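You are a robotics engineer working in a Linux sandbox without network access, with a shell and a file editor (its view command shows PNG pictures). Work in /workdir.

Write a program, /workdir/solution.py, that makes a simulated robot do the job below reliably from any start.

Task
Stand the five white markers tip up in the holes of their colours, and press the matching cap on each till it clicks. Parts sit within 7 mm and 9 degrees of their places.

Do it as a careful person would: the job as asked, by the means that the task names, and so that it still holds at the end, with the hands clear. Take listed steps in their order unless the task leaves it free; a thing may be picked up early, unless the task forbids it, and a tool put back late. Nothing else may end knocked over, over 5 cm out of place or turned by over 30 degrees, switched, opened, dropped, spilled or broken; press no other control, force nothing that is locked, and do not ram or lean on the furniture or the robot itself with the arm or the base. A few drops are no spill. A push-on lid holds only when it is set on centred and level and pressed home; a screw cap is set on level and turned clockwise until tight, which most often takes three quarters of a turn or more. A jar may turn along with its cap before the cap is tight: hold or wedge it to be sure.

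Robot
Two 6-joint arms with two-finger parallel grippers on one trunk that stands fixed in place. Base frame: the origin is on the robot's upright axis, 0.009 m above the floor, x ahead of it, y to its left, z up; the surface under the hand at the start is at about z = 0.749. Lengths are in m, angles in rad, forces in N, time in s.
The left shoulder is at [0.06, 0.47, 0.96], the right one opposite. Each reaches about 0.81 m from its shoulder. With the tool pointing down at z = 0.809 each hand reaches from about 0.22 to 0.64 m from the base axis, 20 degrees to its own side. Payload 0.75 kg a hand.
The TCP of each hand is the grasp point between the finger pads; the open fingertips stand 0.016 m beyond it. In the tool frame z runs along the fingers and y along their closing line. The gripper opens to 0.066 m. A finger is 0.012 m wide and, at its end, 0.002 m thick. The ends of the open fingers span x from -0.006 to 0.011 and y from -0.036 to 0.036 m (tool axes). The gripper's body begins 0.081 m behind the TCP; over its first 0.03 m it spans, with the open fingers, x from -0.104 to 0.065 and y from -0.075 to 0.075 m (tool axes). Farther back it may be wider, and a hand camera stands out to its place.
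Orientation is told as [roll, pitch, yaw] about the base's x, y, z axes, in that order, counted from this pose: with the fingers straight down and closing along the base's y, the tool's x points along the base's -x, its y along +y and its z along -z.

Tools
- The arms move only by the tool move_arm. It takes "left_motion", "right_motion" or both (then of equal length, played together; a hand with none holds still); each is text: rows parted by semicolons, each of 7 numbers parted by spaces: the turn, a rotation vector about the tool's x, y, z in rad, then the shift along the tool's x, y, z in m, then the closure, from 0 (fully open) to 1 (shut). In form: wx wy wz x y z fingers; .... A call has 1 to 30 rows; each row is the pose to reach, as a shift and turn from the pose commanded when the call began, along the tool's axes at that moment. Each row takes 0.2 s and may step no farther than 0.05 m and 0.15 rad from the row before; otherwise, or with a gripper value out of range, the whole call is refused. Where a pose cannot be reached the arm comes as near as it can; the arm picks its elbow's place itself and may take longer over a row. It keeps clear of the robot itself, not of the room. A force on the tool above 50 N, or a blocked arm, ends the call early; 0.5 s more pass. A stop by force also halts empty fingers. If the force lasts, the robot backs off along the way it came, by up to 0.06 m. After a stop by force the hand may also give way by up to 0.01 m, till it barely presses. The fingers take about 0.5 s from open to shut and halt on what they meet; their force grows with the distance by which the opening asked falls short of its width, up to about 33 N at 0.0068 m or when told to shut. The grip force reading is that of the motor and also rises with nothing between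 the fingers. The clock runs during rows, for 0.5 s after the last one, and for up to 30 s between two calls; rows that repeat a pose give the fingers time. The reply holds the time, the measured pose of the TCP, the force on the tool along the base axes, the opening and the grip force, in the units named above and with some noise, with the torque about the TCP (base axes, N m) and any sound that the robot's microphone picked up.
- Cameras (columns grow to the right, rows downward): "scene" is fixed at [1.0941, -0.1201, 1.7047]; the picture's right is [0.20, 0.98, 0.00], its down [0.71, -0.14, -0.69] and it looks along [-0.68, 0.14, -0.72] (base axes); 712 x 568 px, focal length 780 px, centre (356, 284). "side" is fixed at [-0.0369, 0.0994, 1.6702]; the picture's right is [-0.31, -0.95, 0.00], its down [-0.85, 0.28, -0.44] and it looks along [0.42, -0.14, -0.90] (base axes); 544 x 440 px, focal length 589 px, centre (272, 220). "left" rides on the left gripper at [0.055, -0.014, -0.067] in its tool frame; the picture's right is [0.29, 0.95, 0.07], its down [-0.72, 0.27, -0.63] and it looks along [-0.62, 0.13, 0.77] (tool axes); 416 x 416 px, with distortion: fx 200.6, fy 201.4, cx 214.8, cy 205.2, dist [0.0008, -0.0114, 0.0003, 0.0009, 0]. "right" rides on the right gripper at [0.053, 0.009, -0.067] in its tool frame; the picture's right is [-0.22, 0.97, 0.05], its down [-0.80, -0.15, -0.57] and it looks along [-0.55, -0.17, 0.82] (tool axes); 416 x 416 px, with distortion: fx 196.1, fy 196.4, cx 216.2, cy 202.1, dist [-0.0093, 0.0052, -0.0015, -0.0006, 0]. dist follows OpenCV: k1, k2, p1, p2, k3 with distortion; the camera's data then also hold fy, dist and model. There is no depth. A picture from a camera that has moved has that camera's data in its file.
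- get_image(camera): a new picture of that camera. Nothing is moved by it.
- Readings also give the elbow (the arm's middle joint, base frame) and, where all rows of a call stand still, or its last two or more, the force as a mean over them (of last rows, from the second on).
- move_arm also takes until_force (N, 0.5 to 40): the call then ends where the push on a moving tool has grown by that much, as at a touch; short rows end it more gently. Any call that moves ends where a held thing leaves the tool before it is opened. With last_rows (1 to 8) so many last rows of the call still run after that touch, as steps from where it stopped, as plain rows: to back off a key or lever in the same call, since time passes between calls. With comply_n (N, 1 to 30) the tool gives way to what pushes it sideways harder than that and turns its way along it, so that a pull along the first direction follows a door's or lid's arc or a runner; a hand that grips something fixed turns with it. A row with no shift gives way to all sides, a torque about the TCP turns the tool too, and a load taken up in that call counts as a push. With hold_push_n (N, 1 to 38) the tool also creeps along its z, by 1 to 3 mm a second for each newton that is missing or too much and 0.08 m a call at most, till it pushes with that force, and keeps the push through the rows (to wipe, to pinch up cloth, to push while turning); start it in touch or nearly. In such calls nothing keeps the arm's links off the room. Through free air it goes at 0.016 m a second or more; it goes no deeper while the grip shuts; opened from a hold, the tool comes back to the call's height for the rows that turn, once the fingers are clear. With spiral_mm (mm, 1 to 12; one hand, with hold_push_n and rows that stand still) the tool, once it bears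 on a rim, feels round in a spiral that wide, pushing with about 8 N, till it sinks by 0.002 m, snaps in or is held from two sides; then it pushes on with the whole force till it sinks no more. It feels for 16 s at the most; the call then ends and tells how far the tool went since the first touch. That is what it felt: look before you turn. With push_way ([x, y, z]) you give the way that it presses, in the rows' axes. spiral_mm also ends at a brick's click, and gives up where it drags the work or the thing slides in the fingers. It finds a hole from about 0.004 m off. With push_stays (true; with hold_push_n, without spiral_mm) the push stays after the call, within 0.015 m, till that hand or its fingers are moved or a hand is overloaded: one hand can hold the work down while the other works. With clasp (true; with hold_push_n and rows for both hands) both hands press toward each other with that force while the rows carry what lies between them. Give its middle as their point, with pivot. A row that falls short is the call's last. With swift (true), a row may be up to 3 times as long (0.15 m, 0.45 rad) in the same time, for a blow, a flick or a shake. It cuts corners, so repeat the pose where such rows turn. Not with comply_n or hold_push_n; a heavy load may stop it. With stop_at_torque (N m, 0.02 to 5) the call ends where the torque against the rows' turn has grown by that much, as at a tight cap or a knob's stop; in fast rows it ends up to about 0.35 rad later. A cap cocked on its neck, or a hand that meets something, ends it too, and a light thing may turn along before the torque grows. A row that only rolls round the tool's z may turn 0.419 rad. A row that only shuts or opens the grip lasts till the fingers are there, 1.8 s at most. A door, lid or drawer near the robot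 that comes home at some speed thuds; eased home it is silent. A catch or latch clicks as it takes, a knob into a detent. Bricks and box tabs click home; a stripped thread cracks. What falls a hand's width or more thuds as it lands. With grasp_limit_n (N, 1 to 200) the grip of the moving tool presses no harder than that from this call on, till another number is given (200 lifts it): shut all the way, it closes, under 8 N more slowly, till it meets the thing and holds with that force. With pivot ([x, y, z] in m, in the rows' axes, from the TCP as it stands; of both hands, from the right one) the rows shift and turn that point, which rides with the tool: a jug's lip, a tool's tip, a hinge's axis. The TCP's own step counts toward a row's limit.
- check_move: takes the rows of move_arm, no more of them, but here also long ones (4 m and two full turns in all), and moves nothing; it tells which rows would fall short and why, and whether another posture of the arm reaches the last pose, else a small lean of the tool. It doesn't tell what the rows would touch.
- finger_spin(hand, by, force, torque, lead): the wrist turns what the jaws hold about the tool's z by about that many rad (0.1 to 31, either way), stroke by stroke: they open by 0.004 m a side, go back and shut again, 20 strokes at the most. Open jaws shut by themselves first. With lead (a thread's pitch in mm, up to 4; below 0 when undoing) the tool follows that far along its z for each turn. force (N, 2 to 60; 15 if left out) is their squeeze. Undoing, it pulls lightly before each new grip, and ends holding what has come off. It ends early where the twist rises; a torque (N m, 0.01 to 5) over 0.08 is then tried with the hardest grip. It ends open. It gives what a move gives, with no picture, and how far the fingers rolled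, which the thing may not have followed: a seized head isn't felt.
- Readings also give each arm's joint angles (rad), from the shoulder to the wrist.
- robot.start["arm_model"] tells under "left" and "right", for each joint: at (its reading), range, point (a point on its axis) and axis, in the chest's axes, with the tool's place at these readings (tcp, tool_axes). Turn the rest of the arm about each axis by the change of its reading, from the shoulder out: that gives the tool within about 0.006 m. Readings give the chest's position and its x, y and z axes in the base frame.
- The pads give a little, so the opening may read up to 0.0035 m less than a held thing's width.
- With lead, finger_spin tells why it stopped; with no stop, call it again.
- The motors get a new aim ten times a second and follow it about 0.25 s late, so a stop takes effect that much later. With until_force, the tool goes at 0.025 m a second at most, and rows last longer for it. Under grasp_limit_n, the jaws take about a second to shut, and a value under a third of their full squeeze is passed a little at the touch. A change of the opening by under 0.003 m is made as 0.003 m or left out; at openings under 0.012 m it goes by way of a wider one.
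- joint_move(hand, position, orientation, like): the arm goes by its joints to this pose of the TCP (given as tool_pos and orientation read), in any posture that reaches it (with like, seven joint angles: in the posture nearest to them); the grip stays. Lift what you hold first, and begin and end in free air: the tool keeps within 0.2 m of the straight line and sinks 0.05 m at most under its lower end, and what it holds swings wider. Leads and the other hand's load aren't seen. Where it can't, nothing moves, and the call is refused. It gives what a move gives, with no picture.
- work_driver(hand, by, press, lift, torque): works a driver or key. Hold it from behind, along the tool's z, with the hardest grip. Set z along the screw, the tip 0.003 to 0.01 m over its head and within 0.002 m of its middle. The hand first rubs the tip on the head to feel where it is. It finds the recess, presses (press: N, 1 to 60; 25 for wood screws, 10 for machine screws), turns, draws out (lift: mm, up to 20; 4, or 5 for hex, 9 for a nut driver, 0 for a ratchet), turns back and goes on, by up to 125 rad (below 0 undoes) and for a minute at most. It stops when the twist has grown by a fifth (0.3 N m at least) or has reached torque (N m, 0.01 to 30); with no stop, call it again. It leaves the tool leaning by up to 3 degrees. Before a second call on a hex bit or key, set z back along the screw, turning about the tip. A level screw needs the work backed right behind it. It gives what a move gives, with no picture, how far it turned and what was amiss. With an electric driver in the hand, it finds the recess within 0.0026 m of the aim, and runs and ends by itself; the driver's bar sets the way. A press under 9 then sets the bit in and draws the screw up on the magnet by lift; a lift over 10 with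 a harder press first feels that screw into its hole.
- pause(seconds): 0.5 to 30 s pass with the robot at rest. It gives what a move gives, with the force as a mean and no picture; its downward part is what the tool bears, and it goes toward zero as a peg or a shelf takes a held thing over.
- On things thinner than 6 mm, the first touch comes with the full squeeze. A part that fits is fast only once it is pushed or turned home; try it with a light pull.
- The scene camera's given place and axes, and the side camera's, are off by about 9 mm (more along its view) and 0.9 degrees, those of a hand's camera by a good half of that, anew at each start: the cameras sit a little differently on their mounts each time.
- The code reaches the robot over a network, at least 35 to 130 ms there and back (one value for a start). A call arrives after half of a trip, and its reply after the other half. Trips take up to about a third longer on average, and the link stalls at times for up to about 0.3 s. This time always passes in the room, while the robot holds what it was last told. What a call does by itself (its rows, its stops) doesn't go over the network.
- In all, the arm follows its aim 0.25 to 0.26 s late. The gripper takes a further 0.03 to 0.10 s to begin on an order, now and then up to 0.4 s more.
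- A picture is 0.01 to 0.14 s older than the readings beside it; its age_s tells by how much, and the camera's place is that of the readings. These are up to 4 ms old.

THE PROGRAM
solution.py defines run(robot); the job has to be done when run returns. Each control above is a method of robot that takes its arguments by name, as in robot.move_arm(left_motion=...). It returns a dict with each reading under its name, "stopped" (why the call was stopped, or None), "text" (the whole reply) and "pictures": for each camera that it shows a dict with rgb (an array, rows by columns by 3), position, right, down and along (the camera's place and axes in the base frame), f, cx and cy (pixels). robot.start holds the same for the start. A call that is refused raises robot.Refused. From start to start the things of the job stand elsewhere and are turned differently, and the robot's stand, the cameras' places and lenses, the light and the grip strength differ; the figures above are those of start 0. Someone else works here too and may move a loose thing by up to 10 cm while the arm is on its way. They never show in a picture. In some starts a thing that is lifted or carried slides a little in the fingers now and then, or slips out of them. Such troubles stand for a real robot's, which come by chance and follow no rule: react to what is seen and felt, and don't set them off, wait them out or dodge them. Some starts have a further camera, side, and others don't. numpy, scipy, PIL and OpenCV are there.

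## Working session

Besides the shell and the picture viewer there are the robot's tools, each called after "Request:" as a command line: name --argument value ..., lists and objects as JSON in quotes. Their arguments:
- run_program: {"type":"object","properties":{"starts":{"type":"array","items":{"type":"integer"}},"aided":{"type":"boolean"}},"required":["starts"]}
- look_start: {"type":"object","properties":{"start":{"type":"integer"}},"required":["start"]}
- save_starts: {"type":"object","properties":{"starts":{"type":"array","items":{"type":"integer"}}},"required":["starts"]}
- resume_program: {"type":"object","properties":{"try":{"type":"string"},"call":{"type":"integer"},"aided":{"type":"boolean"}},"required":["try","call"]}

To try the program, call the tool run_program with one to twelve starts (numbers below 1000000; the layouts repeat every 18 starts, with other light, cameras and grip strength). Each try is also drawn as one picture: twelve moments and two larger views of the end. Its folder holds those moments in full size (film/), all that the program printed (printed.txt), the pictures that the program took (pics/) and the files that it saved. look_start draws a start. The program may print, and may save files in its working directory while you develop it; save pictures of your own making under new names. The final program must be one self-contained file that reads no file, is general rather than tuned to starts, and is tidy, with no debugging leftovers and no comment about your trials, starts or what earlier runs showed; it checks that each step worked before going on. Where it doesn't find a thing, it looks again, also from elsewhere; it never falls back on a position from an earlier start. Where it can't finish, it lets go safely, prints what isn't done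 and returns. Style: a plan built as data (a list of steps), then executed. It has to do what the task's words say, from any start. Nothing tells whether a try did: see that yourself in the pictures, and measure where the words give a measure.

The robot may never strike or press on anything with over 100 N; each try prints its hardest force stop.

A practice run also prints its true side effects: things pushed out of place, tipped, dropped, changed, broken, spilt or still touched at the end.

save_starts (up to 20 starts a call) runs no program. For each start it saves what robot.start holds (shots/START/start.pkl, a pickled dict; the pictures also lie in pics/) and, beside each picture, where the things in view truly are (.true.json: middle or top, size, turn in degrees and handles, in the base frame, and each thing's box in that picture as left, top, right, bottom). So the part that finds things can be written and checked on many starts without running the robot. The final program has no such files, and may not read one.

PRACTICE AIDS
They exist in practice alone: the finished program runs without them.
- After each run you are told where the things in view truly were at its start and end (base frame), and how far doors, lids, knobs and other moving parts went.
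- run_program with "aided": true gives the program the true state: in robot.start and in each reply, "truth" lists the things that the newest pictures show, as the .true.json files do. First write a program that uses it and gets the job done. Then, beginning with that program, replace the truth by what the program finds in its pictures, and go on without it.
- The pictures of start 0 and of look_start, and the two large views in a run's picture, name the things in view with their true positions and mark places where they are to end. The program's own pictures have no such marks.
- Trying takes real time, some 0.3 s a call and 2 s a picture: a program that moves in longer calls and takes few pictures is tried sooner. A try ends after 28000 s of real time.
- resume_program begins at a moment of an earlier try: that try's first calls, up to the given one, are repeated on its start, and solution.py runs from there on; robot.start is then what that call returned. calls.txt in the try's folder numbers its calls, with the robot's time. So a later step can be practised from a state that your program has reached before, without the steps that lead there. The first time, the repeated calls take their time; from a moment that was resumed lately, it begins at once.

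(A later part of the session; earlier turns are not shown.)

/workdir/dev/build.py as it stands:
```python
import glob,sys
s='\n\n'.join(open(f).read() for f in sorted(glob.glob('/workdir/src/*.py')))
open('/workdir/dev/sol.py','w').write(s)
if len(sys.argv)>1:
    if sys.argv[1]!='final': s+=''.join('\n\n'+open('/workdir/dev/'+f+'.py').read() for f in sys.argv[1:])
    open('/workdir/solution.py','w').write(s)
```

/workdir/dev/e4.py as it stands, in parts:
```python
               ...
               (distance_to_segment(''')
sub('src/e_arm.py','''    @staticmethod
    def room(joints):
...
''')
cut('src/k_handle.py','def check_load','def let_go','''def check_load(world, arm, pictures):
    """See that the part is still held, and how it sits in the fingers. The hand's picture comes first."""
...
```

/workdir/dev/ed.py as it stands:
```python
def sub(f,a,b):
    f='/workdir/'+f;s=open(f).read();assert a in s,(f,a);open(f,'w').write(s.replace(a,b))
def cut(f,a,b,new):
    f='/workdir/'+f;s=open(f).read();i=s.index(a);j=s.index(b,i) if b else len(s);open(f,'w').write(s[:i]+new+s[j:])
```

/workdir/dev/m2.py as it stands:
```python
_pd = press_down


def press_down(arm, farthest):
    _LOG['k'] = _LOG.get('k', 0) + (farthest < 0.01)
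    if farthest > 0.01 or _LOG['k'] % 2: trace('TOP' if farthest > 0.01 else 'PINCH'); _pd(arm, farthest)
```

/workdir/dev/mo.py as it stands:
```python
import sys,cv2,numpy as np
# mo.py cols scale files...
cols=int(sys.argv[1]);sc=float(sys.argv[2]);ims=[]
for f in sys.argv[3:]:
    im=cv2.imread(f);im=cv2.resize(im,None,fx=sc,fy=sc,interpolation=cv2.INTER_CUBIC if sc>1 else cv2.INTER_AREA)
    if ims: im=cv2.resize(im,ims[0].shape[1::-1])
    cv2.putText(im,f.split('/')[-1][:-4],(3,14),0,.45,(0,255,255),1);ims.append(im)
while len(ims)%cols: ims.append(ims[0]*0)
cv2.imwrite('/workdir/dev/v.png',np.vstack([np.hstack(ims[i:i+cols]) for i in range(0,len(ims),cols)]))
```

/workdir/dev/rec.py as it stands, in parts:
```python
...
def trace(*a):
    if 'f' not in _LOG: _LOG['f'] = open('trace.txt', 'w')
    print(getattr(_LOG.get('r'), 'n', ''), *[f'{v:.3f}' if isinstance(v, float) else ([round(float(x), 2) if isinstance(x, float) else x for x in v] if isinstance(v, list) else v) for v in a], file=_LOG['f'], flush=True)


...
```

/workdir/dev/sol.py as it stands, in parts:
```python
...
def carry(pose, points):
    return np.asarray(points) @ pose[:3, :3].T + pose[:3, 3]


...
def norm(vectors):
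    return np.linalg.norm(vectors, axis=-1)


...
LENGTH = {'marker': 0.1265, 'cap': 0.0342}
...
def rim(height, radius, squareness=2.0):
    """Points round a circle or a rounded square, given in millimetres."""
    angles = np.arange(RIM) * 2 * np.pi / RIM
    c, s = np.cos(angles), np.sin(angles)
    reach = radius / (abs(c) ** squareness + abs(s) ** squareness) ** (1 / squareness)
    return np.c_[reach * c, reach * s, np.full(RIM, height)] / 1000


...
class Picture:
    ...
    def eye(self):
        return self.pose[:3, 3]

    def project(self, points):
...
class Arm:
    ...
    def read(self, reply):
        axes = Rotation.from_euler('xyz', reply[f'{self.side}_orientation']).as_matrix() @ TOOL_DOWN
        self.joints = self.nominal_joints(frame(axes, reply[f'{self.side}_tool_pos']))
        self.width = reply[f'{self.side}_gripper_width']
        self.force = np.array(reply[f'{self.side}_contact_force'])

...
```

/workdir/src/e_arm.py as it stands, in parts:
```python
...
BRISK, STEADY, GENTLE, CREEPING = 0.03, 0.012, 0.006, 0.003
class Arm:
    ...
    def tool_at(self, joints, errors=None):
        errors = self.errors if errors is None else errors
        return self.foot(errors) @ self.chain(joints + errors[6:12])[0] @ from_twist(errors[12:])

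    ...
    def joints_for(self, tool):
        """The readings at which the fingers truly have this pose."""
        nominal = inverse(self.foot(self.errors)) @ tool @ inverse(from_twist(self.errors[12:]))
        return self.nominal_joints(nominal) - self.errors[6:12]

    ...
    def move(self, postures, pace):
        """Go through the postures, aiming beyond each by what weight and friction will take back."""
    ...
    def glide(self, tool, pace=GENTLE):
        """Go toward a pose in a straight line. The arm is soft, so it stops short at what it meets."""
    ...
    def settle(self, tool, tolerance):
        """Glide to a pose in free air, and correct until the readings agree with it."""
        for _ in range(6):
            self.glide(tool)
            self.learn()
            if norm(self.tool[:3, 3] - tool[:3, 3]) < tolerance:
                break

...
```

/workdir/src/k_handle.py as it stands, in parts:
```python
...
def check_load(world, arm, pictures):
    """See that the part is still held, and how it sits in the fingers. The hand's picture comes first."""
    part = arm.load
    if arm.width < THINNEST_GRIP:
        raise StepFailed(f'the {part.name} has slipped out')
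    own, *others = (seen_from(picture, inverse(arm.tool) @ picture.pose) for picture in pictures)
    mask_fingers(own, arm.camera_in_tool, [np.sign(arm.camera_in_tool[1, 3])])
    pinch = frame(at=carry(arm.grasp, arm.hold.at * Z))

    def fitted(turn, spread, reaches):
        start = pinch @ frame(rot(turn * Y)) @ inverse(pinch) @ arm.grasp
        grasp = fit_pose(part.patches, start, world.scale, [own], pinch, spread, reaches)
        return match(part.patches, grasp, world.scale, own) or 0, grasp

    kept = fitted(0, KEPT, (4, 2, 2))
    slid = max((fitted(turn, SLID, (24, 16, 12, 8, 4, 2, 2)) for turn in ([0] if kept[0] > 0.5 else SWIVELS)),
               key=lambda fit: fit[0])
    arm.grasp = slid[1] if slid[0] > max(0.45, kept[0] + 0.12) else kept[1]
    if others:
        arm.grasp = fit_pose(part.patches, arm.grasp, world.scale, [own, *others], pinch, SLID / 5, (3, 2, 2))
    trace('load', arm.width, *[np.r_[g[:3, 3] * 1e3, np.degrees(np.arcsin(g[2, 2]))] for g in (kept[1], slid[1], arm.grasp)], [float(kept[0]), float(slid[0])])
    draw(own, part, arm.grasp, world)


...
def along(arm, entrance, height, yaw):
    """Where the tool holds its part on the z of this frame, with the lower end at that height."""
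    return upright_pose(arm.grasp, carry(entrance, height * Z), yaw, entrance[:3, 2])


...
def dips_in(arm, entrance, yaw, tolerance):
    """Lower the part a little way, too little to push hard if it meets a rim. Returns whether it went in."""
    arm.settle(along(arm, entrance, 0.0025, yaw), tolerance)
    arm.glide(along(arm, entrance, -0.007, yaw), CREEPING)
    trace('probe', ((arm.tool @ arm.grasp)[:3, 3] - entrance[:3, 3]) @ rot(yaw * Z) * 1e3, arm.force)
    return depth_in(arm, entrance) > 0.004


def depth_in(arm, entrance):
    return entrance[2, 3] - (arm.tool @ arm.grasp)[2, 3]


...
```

Request:
run_program --starts '[118,119,109,112]'

```text
start 118: the program ran to its end; ended at 688 s after 533 calls; force stops 0; side effects: none; picture: runs/012_start118/film.png
truly, at the start (base frame, m): marker stand middle [0.336, 0.198, 0.771], turned -82.0 degrees; red brush marker middle [0.258, 0.382, 0.755], turned 96.0 degrees; orange brush marker middle [0.3, 0.335, 0.755], turned -94.0 degrees; green brush marker middle [0.334, 0.007, 0.755], turned -76.0 degrees; blue brush marker middle [0.342, 0.056, 0.755], turned 104.0 degrees; purple brush marker middle [0.235, 0.218, 0.755], turned -170.0 degrees; red marker cap middle [0.21, 0.039, 0.755], turned 140.0 degrees; orange marker cap middle [0.285, 0.109, 0.755], turned -97.0 degrees; green marker cap middle [0.279, 0.496, 0.755], turned -169.0 degrees; blue marker cap middle [0.325, -0.056, 0.755], turned 2.0 degrees; purple marker cap middle [0.244, -0.082, 0.755], turned 118.0 degrees; flower print scrap middle [0.472, 0.451, 0.75], turned -147.0 degrees; light yellow fine end cap middle [0.53, 0.447, 0.758], turned -138.0 degrees; trial print card middle [0.511, 0.505, 0.751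], turned -12.0 degrees; stamped umbrella card middle [0.532, 0.508, 0.75], turned 1.0 degrees; light yellow marker middle [0.579, 0.392, 0.758], turned 42.0 degrees
truly, at the end (base frame, m): marker stand middle [0.336, 0.198, 0.771], turned -82.0 degrees; red brush marker middle [0.327, 0.276, 0.819], turned 120.0 degrees; orange brush marker middle [0.331, 0.236, 0.819], turned -152.0 degrees; green brush marker middle [0.337, 0.198, 0.819], turned 128.0 degrees; blue brush marker middle [0.342, 0.161, 0.819], turned 124.0 degrees; purple brush marker middle [0.348, 0.121, 0.819], turned -54.0 degrees; red marker cap middle [0.327, 0.276, 0.871], turned -173.0 degrees; orange marker cap middle [0.331, 0.236, 0.871], turned -176.0 degrees; green marker cap middle [0.337, 0.198, 0.871], turned -151.0 degrees; blue marker cap middle [0.342, 0.161, 0.871], turned -152.0 degrees; purple marker cap middle [0.348, 0.121, 0.871], turned -162.0 degrees; white thumb nut middle [0.259, -0.319, 0.778], turned -69.0 degrees; runner cover middle [0.26, -0.321, 0.765], turned -69.0 degrees; refill middle [0.258, -0.316, 0.76], turned -69.0 degrees; flower print scrap middle [0.472, 0.451, 0.75], turned -147.0 degrees; purple runner middle [0.26, -0.321, 0.766], turned -69.0 degrees
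truly, parts that move: tape runner roller turns from 0 (shut) to 360 (open) degrees: 0 at the start, 0 to 0 on the way, 0 at the end
Trying to keep the orange marker within reach: the left arm fell short (stopped in row 5 (left hand): the held thing left the tool; the commanded pose is now the measured one).
All five markers stand in their holes, capped.

start 119: the program ran to its end; ended at 695 s after 512 calls; force stops 0; side effects: none; picture: runs/012_start119/film.png
truly, at the start (base frame, m): marker stand middle [0.508, 0.046, 0.786], turned -100.0 degrees; red brush marker middle [0.447, -0.083, 0.77], turned -95.0 degrees; orange brush marker middle [0.449, -0.142, 0.77], turned -84.0 degrees; green brush marker middle [0.369, 0.005, 0.77], turned 160.0 degrees; blue brush marker middle [0.404, 0.113, 0.77], turned 104.0 degrees; purple brush marker middle [0.489, 0.248, 0.77], turned 82.0 degrees; red marker cap middle [0.371, 0.207, 0.77], turned 81.0 degrees; orange marker cap middle [0.442, 0.054, 0.77], turned 85.0 degrees; green marker cap middle [0.352, -0.11, 0.77], turned 50.0 degrees; blue marker cap middle [0.484, 0.198, 0.77], turned -155.0 degrees; purple marker cap middle [0.542, -0.121, 0.772], turned 174.0 degrees; white thumb nut middle [0.325, -0.364, 0.793], turned -59.0 degrees; runner cover middle [0.326, -0.366, 0.78], turned -59.0 degrees; refill middle [0.323, -0.361, 0.775], turned -59.0 degrees; purple runner middle [0.326, -0.366, 0.781], turned -59.0 degrees; cassette middle [0.472, -0.39, 0.772], turned -74.0 degrees
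truly, at the end (base frame, m): marker stand middle [0.508, 0.045, 0.786], turned -99.0 degrees; red brush marker middle [0.52, 0.121, 0.835], turned -60.0 degrees; orange brush marker middle [0.513, 0.084, 0.835], turned -64.0 degrees; green brush marker middle [0.508, 0.045, 0.835], turned -75.0 degrees; blue brush marker middle [0.502, 0.006, 0.835], turned -99.0 degrees; purple brush marker middle [0.495, -0.032, 0.835], turned -98.0 degrees; red marker cap middle [0.52, 0.121, 0.886], turned 171.0 degrees; orange marker cap middle [0.513, 0.084, 0.886], turned 169.0 degrees; green marker cap middle [0.508, 0.045, 0.886], turned 173.0 degrees; blue marker cap middle [0.502, 0.006, 0.886], turned -173.0 degrees; purple marker cap middle [0.495, -0.032, 0.886], turned -98.0 degrees; white thumb nut middle [0.325, -0.364, 0.793], turned -59.0 degrees; runner cover middle [0.326, -0.366, 0.78], turned -59.0 degrees; refill middle [0.323, -0.361, 0.775], turned -59.0 degrees; purple runner middle [0.326, -0.366, 0.781], turned -59.0 degrees; cassette middle [0.472, -0.39, 0.772], turned -74.0 degrees
truly, parts that move: tape runner roller turns from 0 (shut) to 360 (open) degrees: 0 at the start, 0 to 0 on the way, 0 at the end
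Trying to stand the green marker in its hole: the green marker is no longer where it was.
Trying to put the purple cap on: the purple cap is no longer where it was.
Trying to put the purple cap on: the purple cap lies the other way round.
All five markers stand in their holes, capped.

start 109: the program ran to its end; ended at 727 s after 546 calls; force stops 0; side effects: none; picture: runs/012_start109/film.png
truly, at the start (base frame, m): marker stand middle [0.548, 0.132, 0.789], turned 173.0 degrees; red brush marker middle [0.371, 0.09, 0.772], turned -3.0 degrees; orange brush marker middle [0.469, 0.242, 0.772], turned 103.0 degrees; green brush marker middle [0.457, -0.024, 0.772], turned 96.0 degrees; blue brush marker middle [0.497, 0.046, 0.772], turned -106.0 degrees; purple brush marker middle [0.471, 0.333, 0.772], turned 108.0 degrees; red marker cap middle [0.356, -0.173, 0.772], turned -147.0 degrees; orange marker cap middle [0.36, 0.229, 0.772], turned -41.0 degrees; green marker cap middle [0.38, 0.289, 0.772], turned 63.0 degrees; blue marker cap middle [0.344, -0.086, 0.772], turned -113.0 degrees; purple marker cap middle [0.558, 0.317, 0.772], turned 105.0 degrees; white thumb nut middle [0.405, -0.351, 0.794], turned -47.0 degrees; flower print scrap middle [0.683, 0.328, 0.767], turned -157.0 degrees; runner cover middle [0.407, -0.353, 0.781], turned -47.0 degrees; sky blue brush end cap middle [0.625, 0.515, 0.772], turned -6.0 degrees; refill middle [0.404, -0.349, 0.776], turned -47.0 degrees
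truly, at the end (base frame, m): marker stand middle [0.548, 0.132, 0.789], turned 173.0 degrees; red brush marker middle [0.624, 0.122, 0.838], turned -165.0 degrees; orange brush marker middle [0.585, 0.127, 0.837], turned -177.0 degrees; green brush marker middle [0.547, 0.132, 0.837], turned 171.0 degrees; blue brush marker middle [0.509, 0.137, 0.836], turned 176.0 degrees; purple brush marker middle [0.471, 0.141, 0.836], turned 175.0 degrees; red marker cap middle [0.623, 0.122, 0.888], turned 105.0 degrees; orange marker cap middle [0.584, 0.127, 0.887], turned 79.0 degrees; green marker cap middle [0.546, 0.132, 0.887], turned 78.0 degrees; blue marker cap middle [0.509, 0.137, 0.886], turned -109.0 degrees; purple marker cap middle [0.47, 0.141, 0.886], turned 52.0 degrees; white thumb nut middle [0.405, -0.351, 0.794], turned -47.0 degrees; runner cover middle [0.407, -0.353, 0.781], turned -47.0 degrees; refill middle [0.404, -0.349, 0.776], turned -47.0 degrees; purple runner middle [0.407, -0.353, 0.783], turned -47.0 degrees; cassette middle [0.524, -0.34, 0.774], turned -47.0 degrees
truly, parts that move: tape runner roller turns from 0 (shut) to 360 (open) degrees: -0 at the start, -0 to -0 on the way, -0 at the end
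All five markers stand in their holes, capped.

start 112: the program ran to its end; ended at 876 s after 684 calls; force stops 0; side effects: none; picture: runs/012_start112/film.png
truly, at the start (base frame, m): marker stand middle [0.46, 0.112, 0.786], turned -87.0 degrees; red brush marker middle [0.473, -0.042, 0.77], turned -95.0 degrees; orange brush marker middle [0.429, 0.24, 0.77], turned -85.0 degrees; green brush marker middle [0.402, 0.269, 0.77], turned -86.0 degrees; blue brush marker middle [0.434, -0.078, 0.77], turned -84.0 degrees; purple brush marker middle [0.388, 0.141, 0.77], turned -161.0 degrees; red marker cap middle [0.337, -0.089, 0.77], turned -48.0 degrees; orange marker cap middle [0.39, 0.001, 0.77], turned 179.0 degrees; green marker cap middle [0.38, 0.347, 0.77], turned -146.0 degrees; blue marker cap middle [0.544, -0.091, 0.77], turned -146.0 degrees; purple marker cap middle [0.349, 0.057, 0.77], turned -132.0 degrees; white thumb nut middle [0.393, -0.359, 0.793], turned -55.0 degrees; runner cover middle [0.395, -0.361, 0.779], turned -55.0 degrees; refill middle [0.392, -0.357, 0.774], turned -55.0 degrees; purple runner middle [0.395, -0.361, 0.781], turned -55.0 degrees
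truly, at the end (base frame, m): marker stand middle [0.461, 0.111, 0.786], turned -87.0 degrees; red brush marker middle [0.457, 0.191, 0.835], turned -90.0 degrees; orange brush marker middle [0.459, 0.151, 0.835], turned -91.0 degrees; green brush marker middle [0.462, 0.111, 0.835], turned -87.0 degrees; blue brush marker middle [0.463, 0.071, 0.835], turned -73.0 degrees; purple brush marker middle [0.465, 0.031, 0.835], turned -88.0 degrees; red marker cap middle [0.457, 0.191, 0.888], turned -159.0 degrees; orange marker cap middle [0.459, 0.151, 0.888], turned -177.0 degrees; green marker cap middle [0.462, 0.111, 0.888], turned -174.0 degrees; blue marker cap middle [0.463, 0.071, 0.888], turned -176.0 degrees; purple marker cap middle [0.465, 0.031, 0.888], turned -172.0 degrees; white thumb nut middle [0.393, -0.359, 0.793], turned -55.0 degrees; runner cover middle [0.395, -0.361, 0.779], turned -55.0 degrees; refill middle [0.392, -0.357, 0.774], turned -55.0 degrees; purple runner middle [0.395, -0.361, 0.781], turned -55.0 degrees; sky blue brush end cap middle [0.533, 0.534, 0.77], turned 2.0 degrees
truly, parts that move: tape runner roller turns from 0 (shut) to 360 (open) degrees: 0 at the start, 0 to 0 on the way, 0 at the end
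All five markers stand in their holes, capped.
```

```bash
cd /workdir
cat > dev/rep.py <<'E'
import re,glob,sys,numpy as np
np.set_printoptions(precision=1,suppress=True)
for f in sorted(glob.glob(f'/workdir/runs/{sys.argv[1]}*/trace.txt')):
    L=open(f).read().split('\n');print('==',f.split('/')[-2]);probes=[];snaps=[];cov=[];fmax=0;low=[];cal=[];downs=[]
    for i,l in enumerate(L):
        t=l.split()
        if len(t)<2: continue
        v=lambda:[np.array(x.replace(',',' ').replace('None','nan').split(),float) for x in re.findall(r'\[(.*?)\]',l)]
        if t[1]=='STEP':
            step=' '.join(t[2:6])
            if t[2] in('stand','put'): probes.append(0)
        if t[1]=='calibrated': cal.append(t[3])
        if t[1]=='probe': probes[-1]+=1
        if t[1] in('probe','gripped','over','down'):
            F=np.linalg.norm(v()[0 if t[1]=='gripped' else -1])
            if F>14: low.append(f'{t[0]}{t[1]}F{F:.0f}')
        if t[1]=='down': downs.append(round(float(t[2])))
        if t[1]=='load':
            a=v()
            if a[3][1]-a[3][0]>.12: print('  slid',t[0],step,a[1]-a[0],a[3])
            if max(a[3])<.6: low.append(f'{t[0]}load{max(a[3])}')
        if t[1]=='lean' and max(v()[2])<.7: low.append(f'{t[0]}lean{max(v()[2])}')
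        if t[1] in('take','hole') and t[-1]!='None' and .3<float(t[-1])<.72: low.append(f'{t[0]}{t[1]}{t[-1][:4]}')
        if t[1]=='identify' and len(v()[0]) and .4<max(v()[0])<.68: low.append(f'{t[0]}id{t[2][0]}{t[3][0]}{max(v()[0])}')
        if t[1]=='covered': cov.append(t[2][:3])
        if t[1]=='HEARD':
            n=L[i+1].split()
            if n[1]=='press' and 'snap' in l: snaps.append(int(n[2]))
            else: print('  ',l,step)
        if t[1]=='FAILED' or t[1]=='moved' and np.linalg.norm(v()[0])>10: print('  ',l[:170])
    print('   cal',*cal,'probes',''.join(map(str,probes)),'down',*downs,'snaps',*snaps,'cov',*cov,'|',*low)
E
python dev/rep.py 012; grep -A6 TOP runs/012_start11[29]/trace.txt | grep "press [0-9]\|TOP" | cut -d- -f2- | cut -c1-80 | head -24; grep -B6 -A14 "FAILED" runs/012_start118/trace.txt | cut -c1-170
```

```text
== 012_start109
  slid 123 stand the orange marker [ 0.2  0.  -0.9  0.9] [0.7 0.8]
  slid 176 stand the green marker [ 0.6 -0.3 -1.   2.3] [0.3 0.6]
  slid 256 stand the blue marker [2.  0.  0.8 0.5] [0.3 0.7]
  slid 478 put the blue cap [ 0.8  0.2 -0.5 -2.7] [0.8 0.9]
   cal 12 8 probes 2651511121 down 34 34 34 34 33 snaps 16 16 16 16 16 cov 1.0 1.0 1.0 1.0 1.0 | 66idrc0.67 82hole0.52 121hole0.71 176load0.55 178load0.53 182load0.54 189load0.55 196probeF14 198load0.55 208load0.55 256hole0.67 281hole0.62 288probeF16 328load0.53 446load0.58
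== 012_start112
  slid 181 stand the orange marker [ 1.1 -0.1 -2.9  2.1] [0.6 0.8]
  slid 261 stand the green marker [ 0.9 -0.2 -2.2  1.7] [0.5 0.6]
  slid 551 put the green cap [ -2.6   0.2   2.7 -12. ] [0.4 0.5]
   cal 13 9 probes 1585111311 down 36 36 32 36 35 snaps 16 16 12 16 16 cov 1.0 1.0 1.0 1.0 1.0 | 86idpm0.59 258load0.55 263probeF15 266load0.52 275load0.47 284load0.48 293load0.5 298load0.55 306load0.48 316load0.52 359hole0.70 546load0.57 551load0.53
== 012_start118
   72 FAILED keep the orange marker within reach the left arm fell short (stopped in row 5 (left hand): the held thing left the tool; the commanded pose is now the measured 
  slid 143 stand the orange marker [ 0.3  0.  -1.1 -1.3] [0.5 0.7]
   cal 12 8 probes 2111111211 down 33 33 33 35 33 snaps 16 16 12 12 16 cov 1.0 1.0 1.0 1.0 1.0 | 76idom0.66 192load0.49 202idpm0.63 218hole0.69 259hole0.68
== 012_start119
   146 FAILED stand the green marker in its hole the green marker is no longer where it was
   470 FAILED put the purple cap on the purple cap is no longer where it was
   480 FAILED put the purple cap on the purple cap lies the other way round
   cal 11 10 probes 2101211111001 down 30 36 33 33 33 snaps 20 16 16 20 16 cov 1.0 1.0 1.0 1.0 1.0 | 94hole0.71 173load0.45 204hole0.69 228take0.66 241hole0.69 243load0.47 482idpc0.64
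runs/012_start112/trace.txt:523 TOP
524 press 4 [ 0.1 -0.5 -0.3] [-1.3  2.3  5.8]
525 press 8 [ 0.4 -1.6 -0.3] [-2.2  2.9 10.4]
526 press 12 [ 0.5 -1.4 -0.6] [-1.7  0.8 13. ]
527 press 16 [-0.4 -0.9 -1.8] [-0.6  1.1 15.4]
runs/012_start112/trace.txt:638 TOP
639 press 4 [ 0.3 -1.  -0.9] [-1.5 -3.5  5.7]
640 press 8 [ 0.3 -1.2 -1.2] [-1.6 -3.1  9.3]
641 press 12 [ 1.2  0.3 -1.6] [-0.4 -2.8 14.7]
642 press 16 [-0.   1.4 -2.5] [ 0.8  4.6 16.5]
runs/012_start119/trace.txt:338 TOP
339 press 4 [ 0.2 -0.5 -0.1] [-1.9  2.8  6.4]
340 press 8 [ 0.4 -0.6 -0.2] [-1.4  2.2 11.1]
341 press 12 [ 0.1 -1.2 -0.6] [-1.5  1.7 16.1]
342 press 16 [ 0.2 -0.6 -1.8] [-0.3  1.8 18.1]
runs/012_start119/trace.txt:435 TOP
436 press 4 [-0.  -0.  -0.1] [-1.   2.2  4. ]
437 press 8 [-0.1 -0.5 -0.4] [-0.7  1.2  8.1]
438 press 12 [ 0.1 -0.9 -1. ] [-0.3  1.  12.9]
439 press 16 [ 0.6 -1.  -1.4] [-1.1  2.3 16.6]
440 press 20 [-0.  -1.4 -2.2] [ 1.2 -2.5 20.7]
61 STEP keep the orange marker within reach
63 stand [-0. -0. -0.] [0.92, 0.98]
63 plan orange marker -1 right (0.052, 0.42, 0, 0, 0.024) [0.96, 0.82, 0.7, -0.7, -0.59, -0.51] ('left', (0.035, 0.35, 0.12, 0, 0.024), array([326.1, 348. , 757.6]))
65 take orange marker [ 0.6 -1.2 -0.2] 0.888
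69 take orange marker [0.3 0.4 0.1] 0.985
71 gripped 0.014 [-1.5 -0.5  0.8] [ 3.3  0.1 12.8] [36.6  0.  24.7] [-53.9   0.1 -19.3]
72 FAILED keep the orange marker within reach the left arm fell short (stopped in row 5 (left hand): the held thing left the tool; the commanded pose is now the measured 
73 STEP keep the orange marker within reach
76 stand [ 0.  0. -0.] [0.92, 0.98]
76 identify orange marker [0.66, 0.58]
78 identify orange marker [0.76, 0]
78 STEP keep the green marker within reach
78 STEP keep the purple marker within reach
80 stand [-0.  0. -0.] [0.93, 0.95]
80 plan purple marker -0.620 left (0.052, 0.42, 0.1, 0, 0.024) [0.95, 0.8, 0.68, 0.93, 0.79, 0.67] ('left', (0.058, 0, 0.24, 0, 0.024), array([415. , 281.1, 757.6]))
82 take purple marker [-1.  -1.3 -0.4] 0.932
86 take purple marker [ 1.1  0.9 -0.2] 0.961
88 gripped 0.015 [-1.6  1.5  2.4] [ 2.5  0.1 13.2] [61.2  0.2 13.9] [-57.3  -0.1  -0.7]
90 load 0.015 [60.8  0.  13.8 -0.6] [61.  -0.2 12.8  1.8] [60.8  0.  13.8 -0.6] [0.95, 0.98]
97 plan purple marker 0.800 left (0.052, 0.42, 0.1, 0, 0.024) [0.95, 0.8, 0.68, 0.93, 0.79, 0.67] None
97 STEP keep the red marker within reach
```

```bash
cd /workdir && for r in "112 175 225" "112 255 325" "109 118 215"; do set -- $r; awk -v a=$2 -v b=$3 '$1>=a && $1<=b' runs/012_start$1/trace.txt | grep "gripped\|load\|hole \[\|probe" | cut -c1-130 | sed 's/  */ /g'; echo; done; rm -f dev/v.png; python dev/mo.py 3 0.6 runs/012_start112/d0258* runs/012_start112/d0261* runs/012_start112/d0275* runs/012_start112/d0181* runs/012_start109/d0176* runs/012_start112/d0551*cap*
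```

```text
178 hole [-0. -0.2 -0.1] 0.858
178 load 0.015 [ 52.5 0.2 32.1 -21.9] [ 52.4 0.4 32.3 -22.2] [ 52.3 0.2 32.6 -22.2] [0.66, 0.63]
181 load 0.015 [ 52.4 0.3 32.4 -22.2] [ 53.5 0.2 29.5 -20.1] [ 53.5 0.2 29.5 -20.1] [0.61, 0.78]
184 probe [ 2.3 -2.9 -0.1] [-3.7 3.7 8.2]
186 load 0.015 [ 53.4 0.1 29.5 -20.1] [ 52.4 0.4 32.3 -22.2] [ 53.4 0.1 29.5 -20.1] [0.73, 0.75]
193 probe [ 3. -2.7 -0.1] [-2.6 4.6 9.3]
195 load 0.015 [ 53.5 0. 29.4 -20. ] [ 54.2 -0.2 27.7 -18.9] [ 53.5 0. 29.4 -20. ] [0.73, 0.68]
202 probe [ 0. -0.7 -0.3] [-6.2 5.6 10. ]
205 load 0.015 [ 53.3 -0.1 29.6 -19.9] [ 54.6 -0.4 26. -17.2] [ 53.3 -0.1 29.6 -19.9] [0.71, 0.74]
207 probe [ 3.5 -2.9 -0.4] [-3.3 4. 9.9]
210 load 0.015 [ 53.2 -0.1 29.8 -19.9] [ 53.5 -0.2 29.1 -19.2] [ 53.2 -0.1 29.8 -19.9] [0.76, 0.75]
217 probe [-1.2 0.4 -7.1] [-1.5 3.2 2.3]

258 hole [-0.1 -0.3 -0. ] 0.849
258 load 0.014 [ 51.9 -0.2 32.5 -23.9] [ 53.6 -0.5 27.5 -20.6] [ 51.9 -0.2 32.5 -23.9] [0.55, 0.53]
261 load 0.014 [ 51.9 -0.2 32.4 -23.8] [ 52.8 -0.4 30.2 -22.1] [ 52.8 -0.4 30.2 -22.1] [0.48, 0.63]
263 probe [-0.1 -1.1 -0.4] [-8.2 7.8 10.5]
266 load 0.014 [ 52.8 -0.5 30.1 -22.1] [ 52.9 -0.5 29.6 -21.9] [ 52.8 -0.5 30.1 -22.1] [0.52, 0.51]
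273 probe [ 1.7 -3. -0.1] [-2.2 2.5 5.5]
275 load 0.014 [ 52.7 -0.5 30.1 -22.1] [ 52.1 -0.3 31.8 -23.5] [ 52.7 -0.5 30.1 -22.1] [0.46, 0.47]
282 probe [ 1.8 -2.2 -0. ] [-0.5 1.3 7.9]
284 load 0.014 [ 52.6 -0.6 30.1 -22.2] [ 52. -0.3 32. -23.7] [ 52.6 -0.6 30.1 -22.2] [0.38, 0.48]
291 probe [ 2.3 -1.6 -0.1] [-2.3 2.2 7.4]
293 load 0.014 [ 52.7 -0.6 30.1 -22.2] [ 51.8 -0.1 32.8 -24.3] [ 52.7 -0.6 30.1 -22.2] [0.5, 0.5]
296 probe [ 2. -0.3 -0.2] [-2.4 2.6 6.2]
298 load 0.014 [ 52.7 -0.6 30.1 -22.2] [ 51.9 -0.3 32.4 -23.9] [ 52.7 -0.6 30.1 -22.2] [0.49, 0.55]
304 probe [ 1.6 -2.3 -0.2] [-3.3 4.6 10.4]
306 load 0.014 [ 52.7 -0.6 30.1 -22.3] [ 51.8 -0.2 32.6 -24.1] [ 52.7 -0.6 30.1 -22.3] [0.46, 0.48]
313 probe [ 3. -3.4 0. ] [-2.3 3.5 8.2]
316 load 0.014 [ 52.7 -0.6 30.1 -22.3] [ 54.4 -0.8 25.4 -19.2] [ 52.7 -0.6 30.1 -22.3] [0.52, 0.45]
320 probe [ 0.1 0.3 -6.4] [-2.1 3. 2.6]

121 hole [0.1 0.1 0.4] 0.717
121 load 0.013 [ 49.1 -0.4 32.2 -24.6] [ 49.4 -0.6 31.2 -23.7] [ 49.2 -0.5 32.1 -24.4] [0.73, 0.71]
123 load 0.013 [ 49.3 -0.5 31.7 -24.2] [ 49.5 -0.5 30.8 -23.3] [ 49.5 -0.5 30.8 -23.3] [0.65, 0.79]
128 probe [ 1.2 2.6 -0.1] [-7.9 2.1 5.9]
130 load 0.013 [ 49.4 -0.4 30.9 -23.4] [ 49.2 -0.3 31.7 -24.1] [ 49.4 -0.4 30.9 -23.4] [0.76, 0.78]
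134 probe [-0.1 1.1 -1.8] [-6.6 4.9 5.5]
136 load 0.013 [ 49.5 -0.4 31. -23.4] [ 49.4 -0.4 31.3 -23.7] [ 49.5 -0.4 31. -23.4] [0.77, 0.8]
140 probe [ 1.7 2. -0.2] [-7.3 2.1 5.6]
142 load 0.013 [ 49.4 -0.3 31.1 -23.5] [ 49.3 -0.2 31.7 -24.1] [ 49.4 -0.3 31.1 -23.5] [0.78, 0.75]
144 probe [-0.5 0.1 -1.1] [-5.7 3. 7.3]
147 load 0.013 [ 49.4 -0.3 31.2 -23.6] [ 49.3 -0.3 31.7 -24.1] [ 49.4 -0.3 31.2 -23.6] [0.81, 0.78]
151 probe [-0. 1.7 -1.1] [-6.2 3.6 6.2]
153 load 0.013 [ 49.3 -0.3 31.3 -23.7] [ 49.3 -0.3 31.6 -24.1] [ 49.3 -0.3 31.3 -23.7] [0.81, 0.81]
156 probe [-0.2 0. -6. ] [-5.6 0.9 2.5]
170 gripped 0.014 [ 2. -2.8 4.1] [ 1.1 -0.5 12. ] [47.6 -0.8 34.4] [-51.6 0.3 -24.8]
172 load 0.014 [ 48.6 0.4 34.3 -25.6] [ 48.6 0.3 33.8 -24.9] [ 48.6 0.4 34.3 -25.6] [0.55, 0.61]
176 hole [0.1 0. 0. ] 0.726
176 load 0.013 [ 49.1 0.1 34.3 -25.6] [ 49.7 -0.2 33.3 -23.3] [ 49.7 -0.2 33.4 -23.5] [0.31, 0.55]
178 load 0.013 [ 49.6 -0.1 33.4 -23.5] [ 49.3 -0. 34.6 -24.6] [ 49.6 -0.1 33.4 -23.5] [0.51, 0.53]
180 probe [ 1.2 -0.2 0.2] [-9.9 5.7 7.4]
182 load 0.013 [ 49.5 -0.5 33.7 -23.6] [ 49.3 -0.4 34.5 -24.4] [ 49.5 -0.5 33.7 -23.6] [0.51, 0.54]
187 probe [-0. 1.1 -0.9] [-9.1 4.3 6.9]
189 load 0.013 [ 49.4 -0.5 33.9 -23.8] [ 49.3 -0.5 34.4 -24.3] [ 49.4 -0.5 33.9 -23.8] [0.55, 0.55]
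196 probe [0.4 0.3 0.2] [-10.4 4.5 8.5]
198 load 0.013 [ 49.5 -0.6 33.9 -23.8] [ 49.5 -0.6 34. -23.9] [ 49.5 -0.6 33.9 -23.8] [0.55, 0.54]
205 probe [-0.1 0.1 -0.4] [-5.2 4.3 8.2]
208 load 0.013 [ 49.5 -0.6 34. -23.9] [ 49.4 -0.6 34.2 -24. ] [ 49.5 -0.6 34. -23.9] [0.55, 0.54]
215 probe [-0.4 1. -5.2] [-0.5 0.5 1.3]
```

View /workdir/dev/v.png

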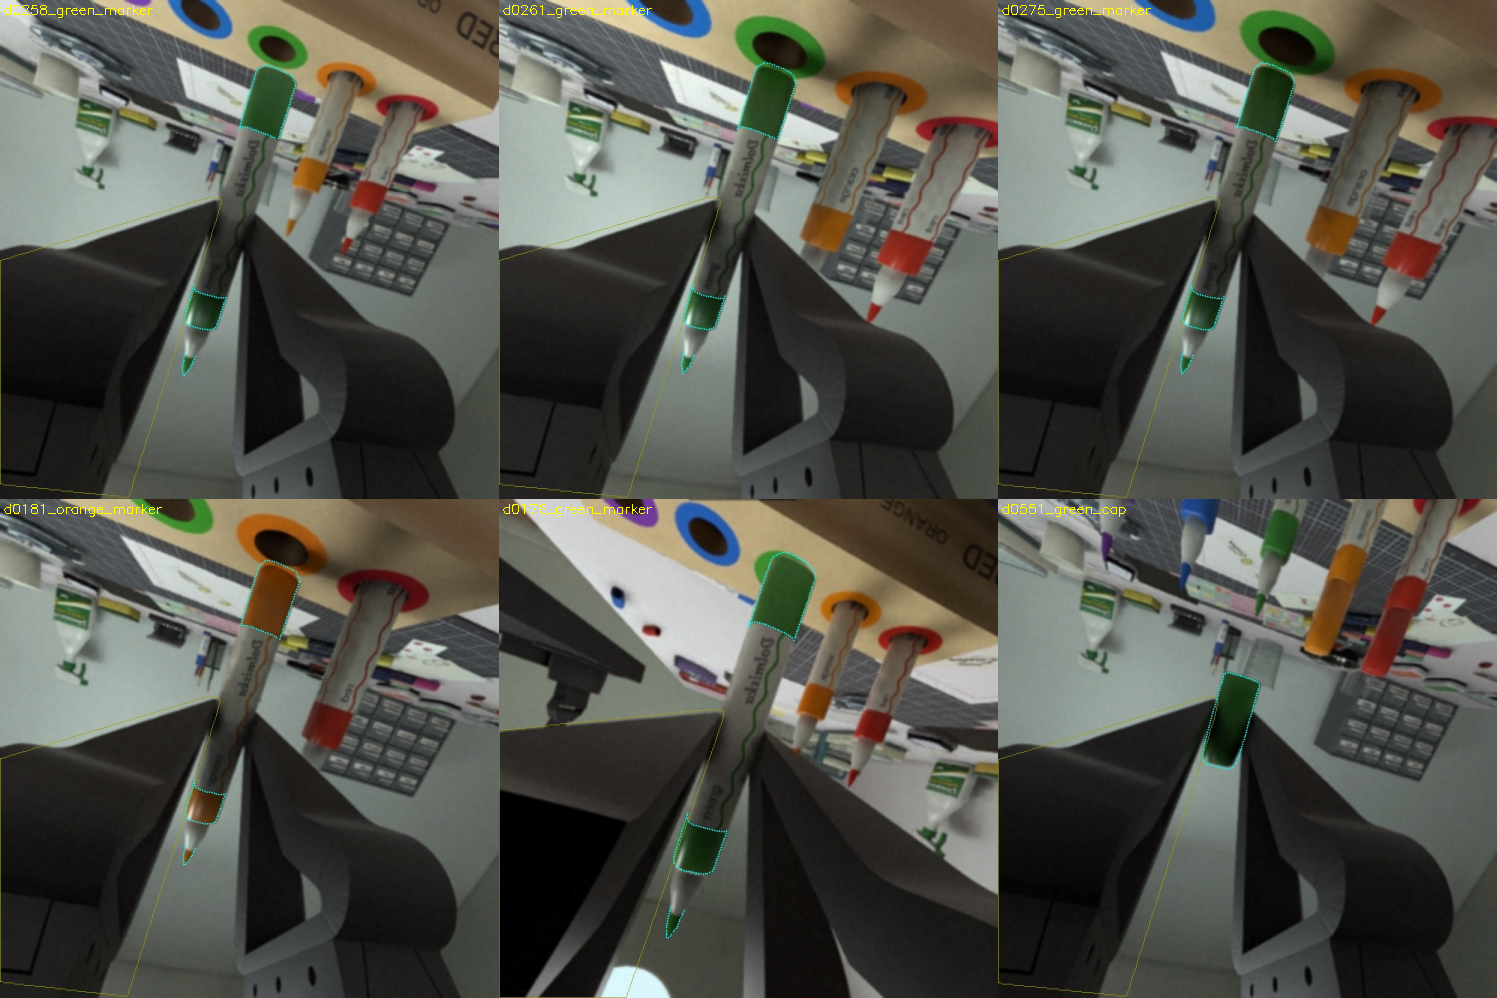

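```bash
cd /workdir/dev && cat > e5.py <<'E'
from ed import *
sub('src/k_handle.py','''    arm.grasp = slid[1] if slid[0] > max(0.45, kept[0] + 0.12) else kept[1]
''','''    ends = np.outer((0, LENGTH[part.kind]), Z)
    shift = norm(own.project(carry(slid[1], ends)) - own.project(carry(kept[1], ends))).max()
    arm.grasp = slid[1] if shift > 3.5 and slid[0] > max(0.45, kept[0] + 0.1) else kept[1]
''')
sub('src/k_handle.py',"[float(kept[0]), float(slid[0])])","[float(kept[0]), float(slid[0])], shift)")
sub('src/k_handle.py','''    """Lower the part a little way, too little to push hard if it meets a rim. Returns whether it went in."""
    arm.settle(along(arm, entrance, 0.0025, yaw), tolerance)
    arm.glide(along(arm, entrance, -0.007, yaw), CREEPING)
''','''    """Lower the part a little way, too little to push hard on a rim. Returns whether it went in.

    Only the shoulder moves for this, so that friction keeps the other joints exactly where they are.
    """
    entering = arm.joints_for(along(arm, entrance, -0.001, yaw))
    down = np.eye(6)[1] / norm(entrance[:2, 3] - arm.shoulder[:2])
    arm.settle(arm.tool_at(entering - 0.004 * down), tolerance)
    arm.move([arm.joints + (0.007 - depth_in(arm, entrance)) * down], CREEPING)
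''')
sub('src/k_handle.py','return depth_in(arm, entrance) > 0.004','return depth_in(arm, entrance) > 0.0035')
sub('src/e_arm.py','for _ in range(6):\n            self.glide','for _ in range(7):\n            self.glide')
sub('dev/rep.py',"if a[3][1]-a[3][0]>.12: print('  slid',t[0],step,a[1]-a[0],a[3])","if a[3][1]-a[3][0]>.1 and float(t[-1])>2.5: print('  slid',t[0],step,a[1]-a[0],a[3],t[-1])")
E
python e5.py; python build.py rec m1
```

```text
(no output)
```

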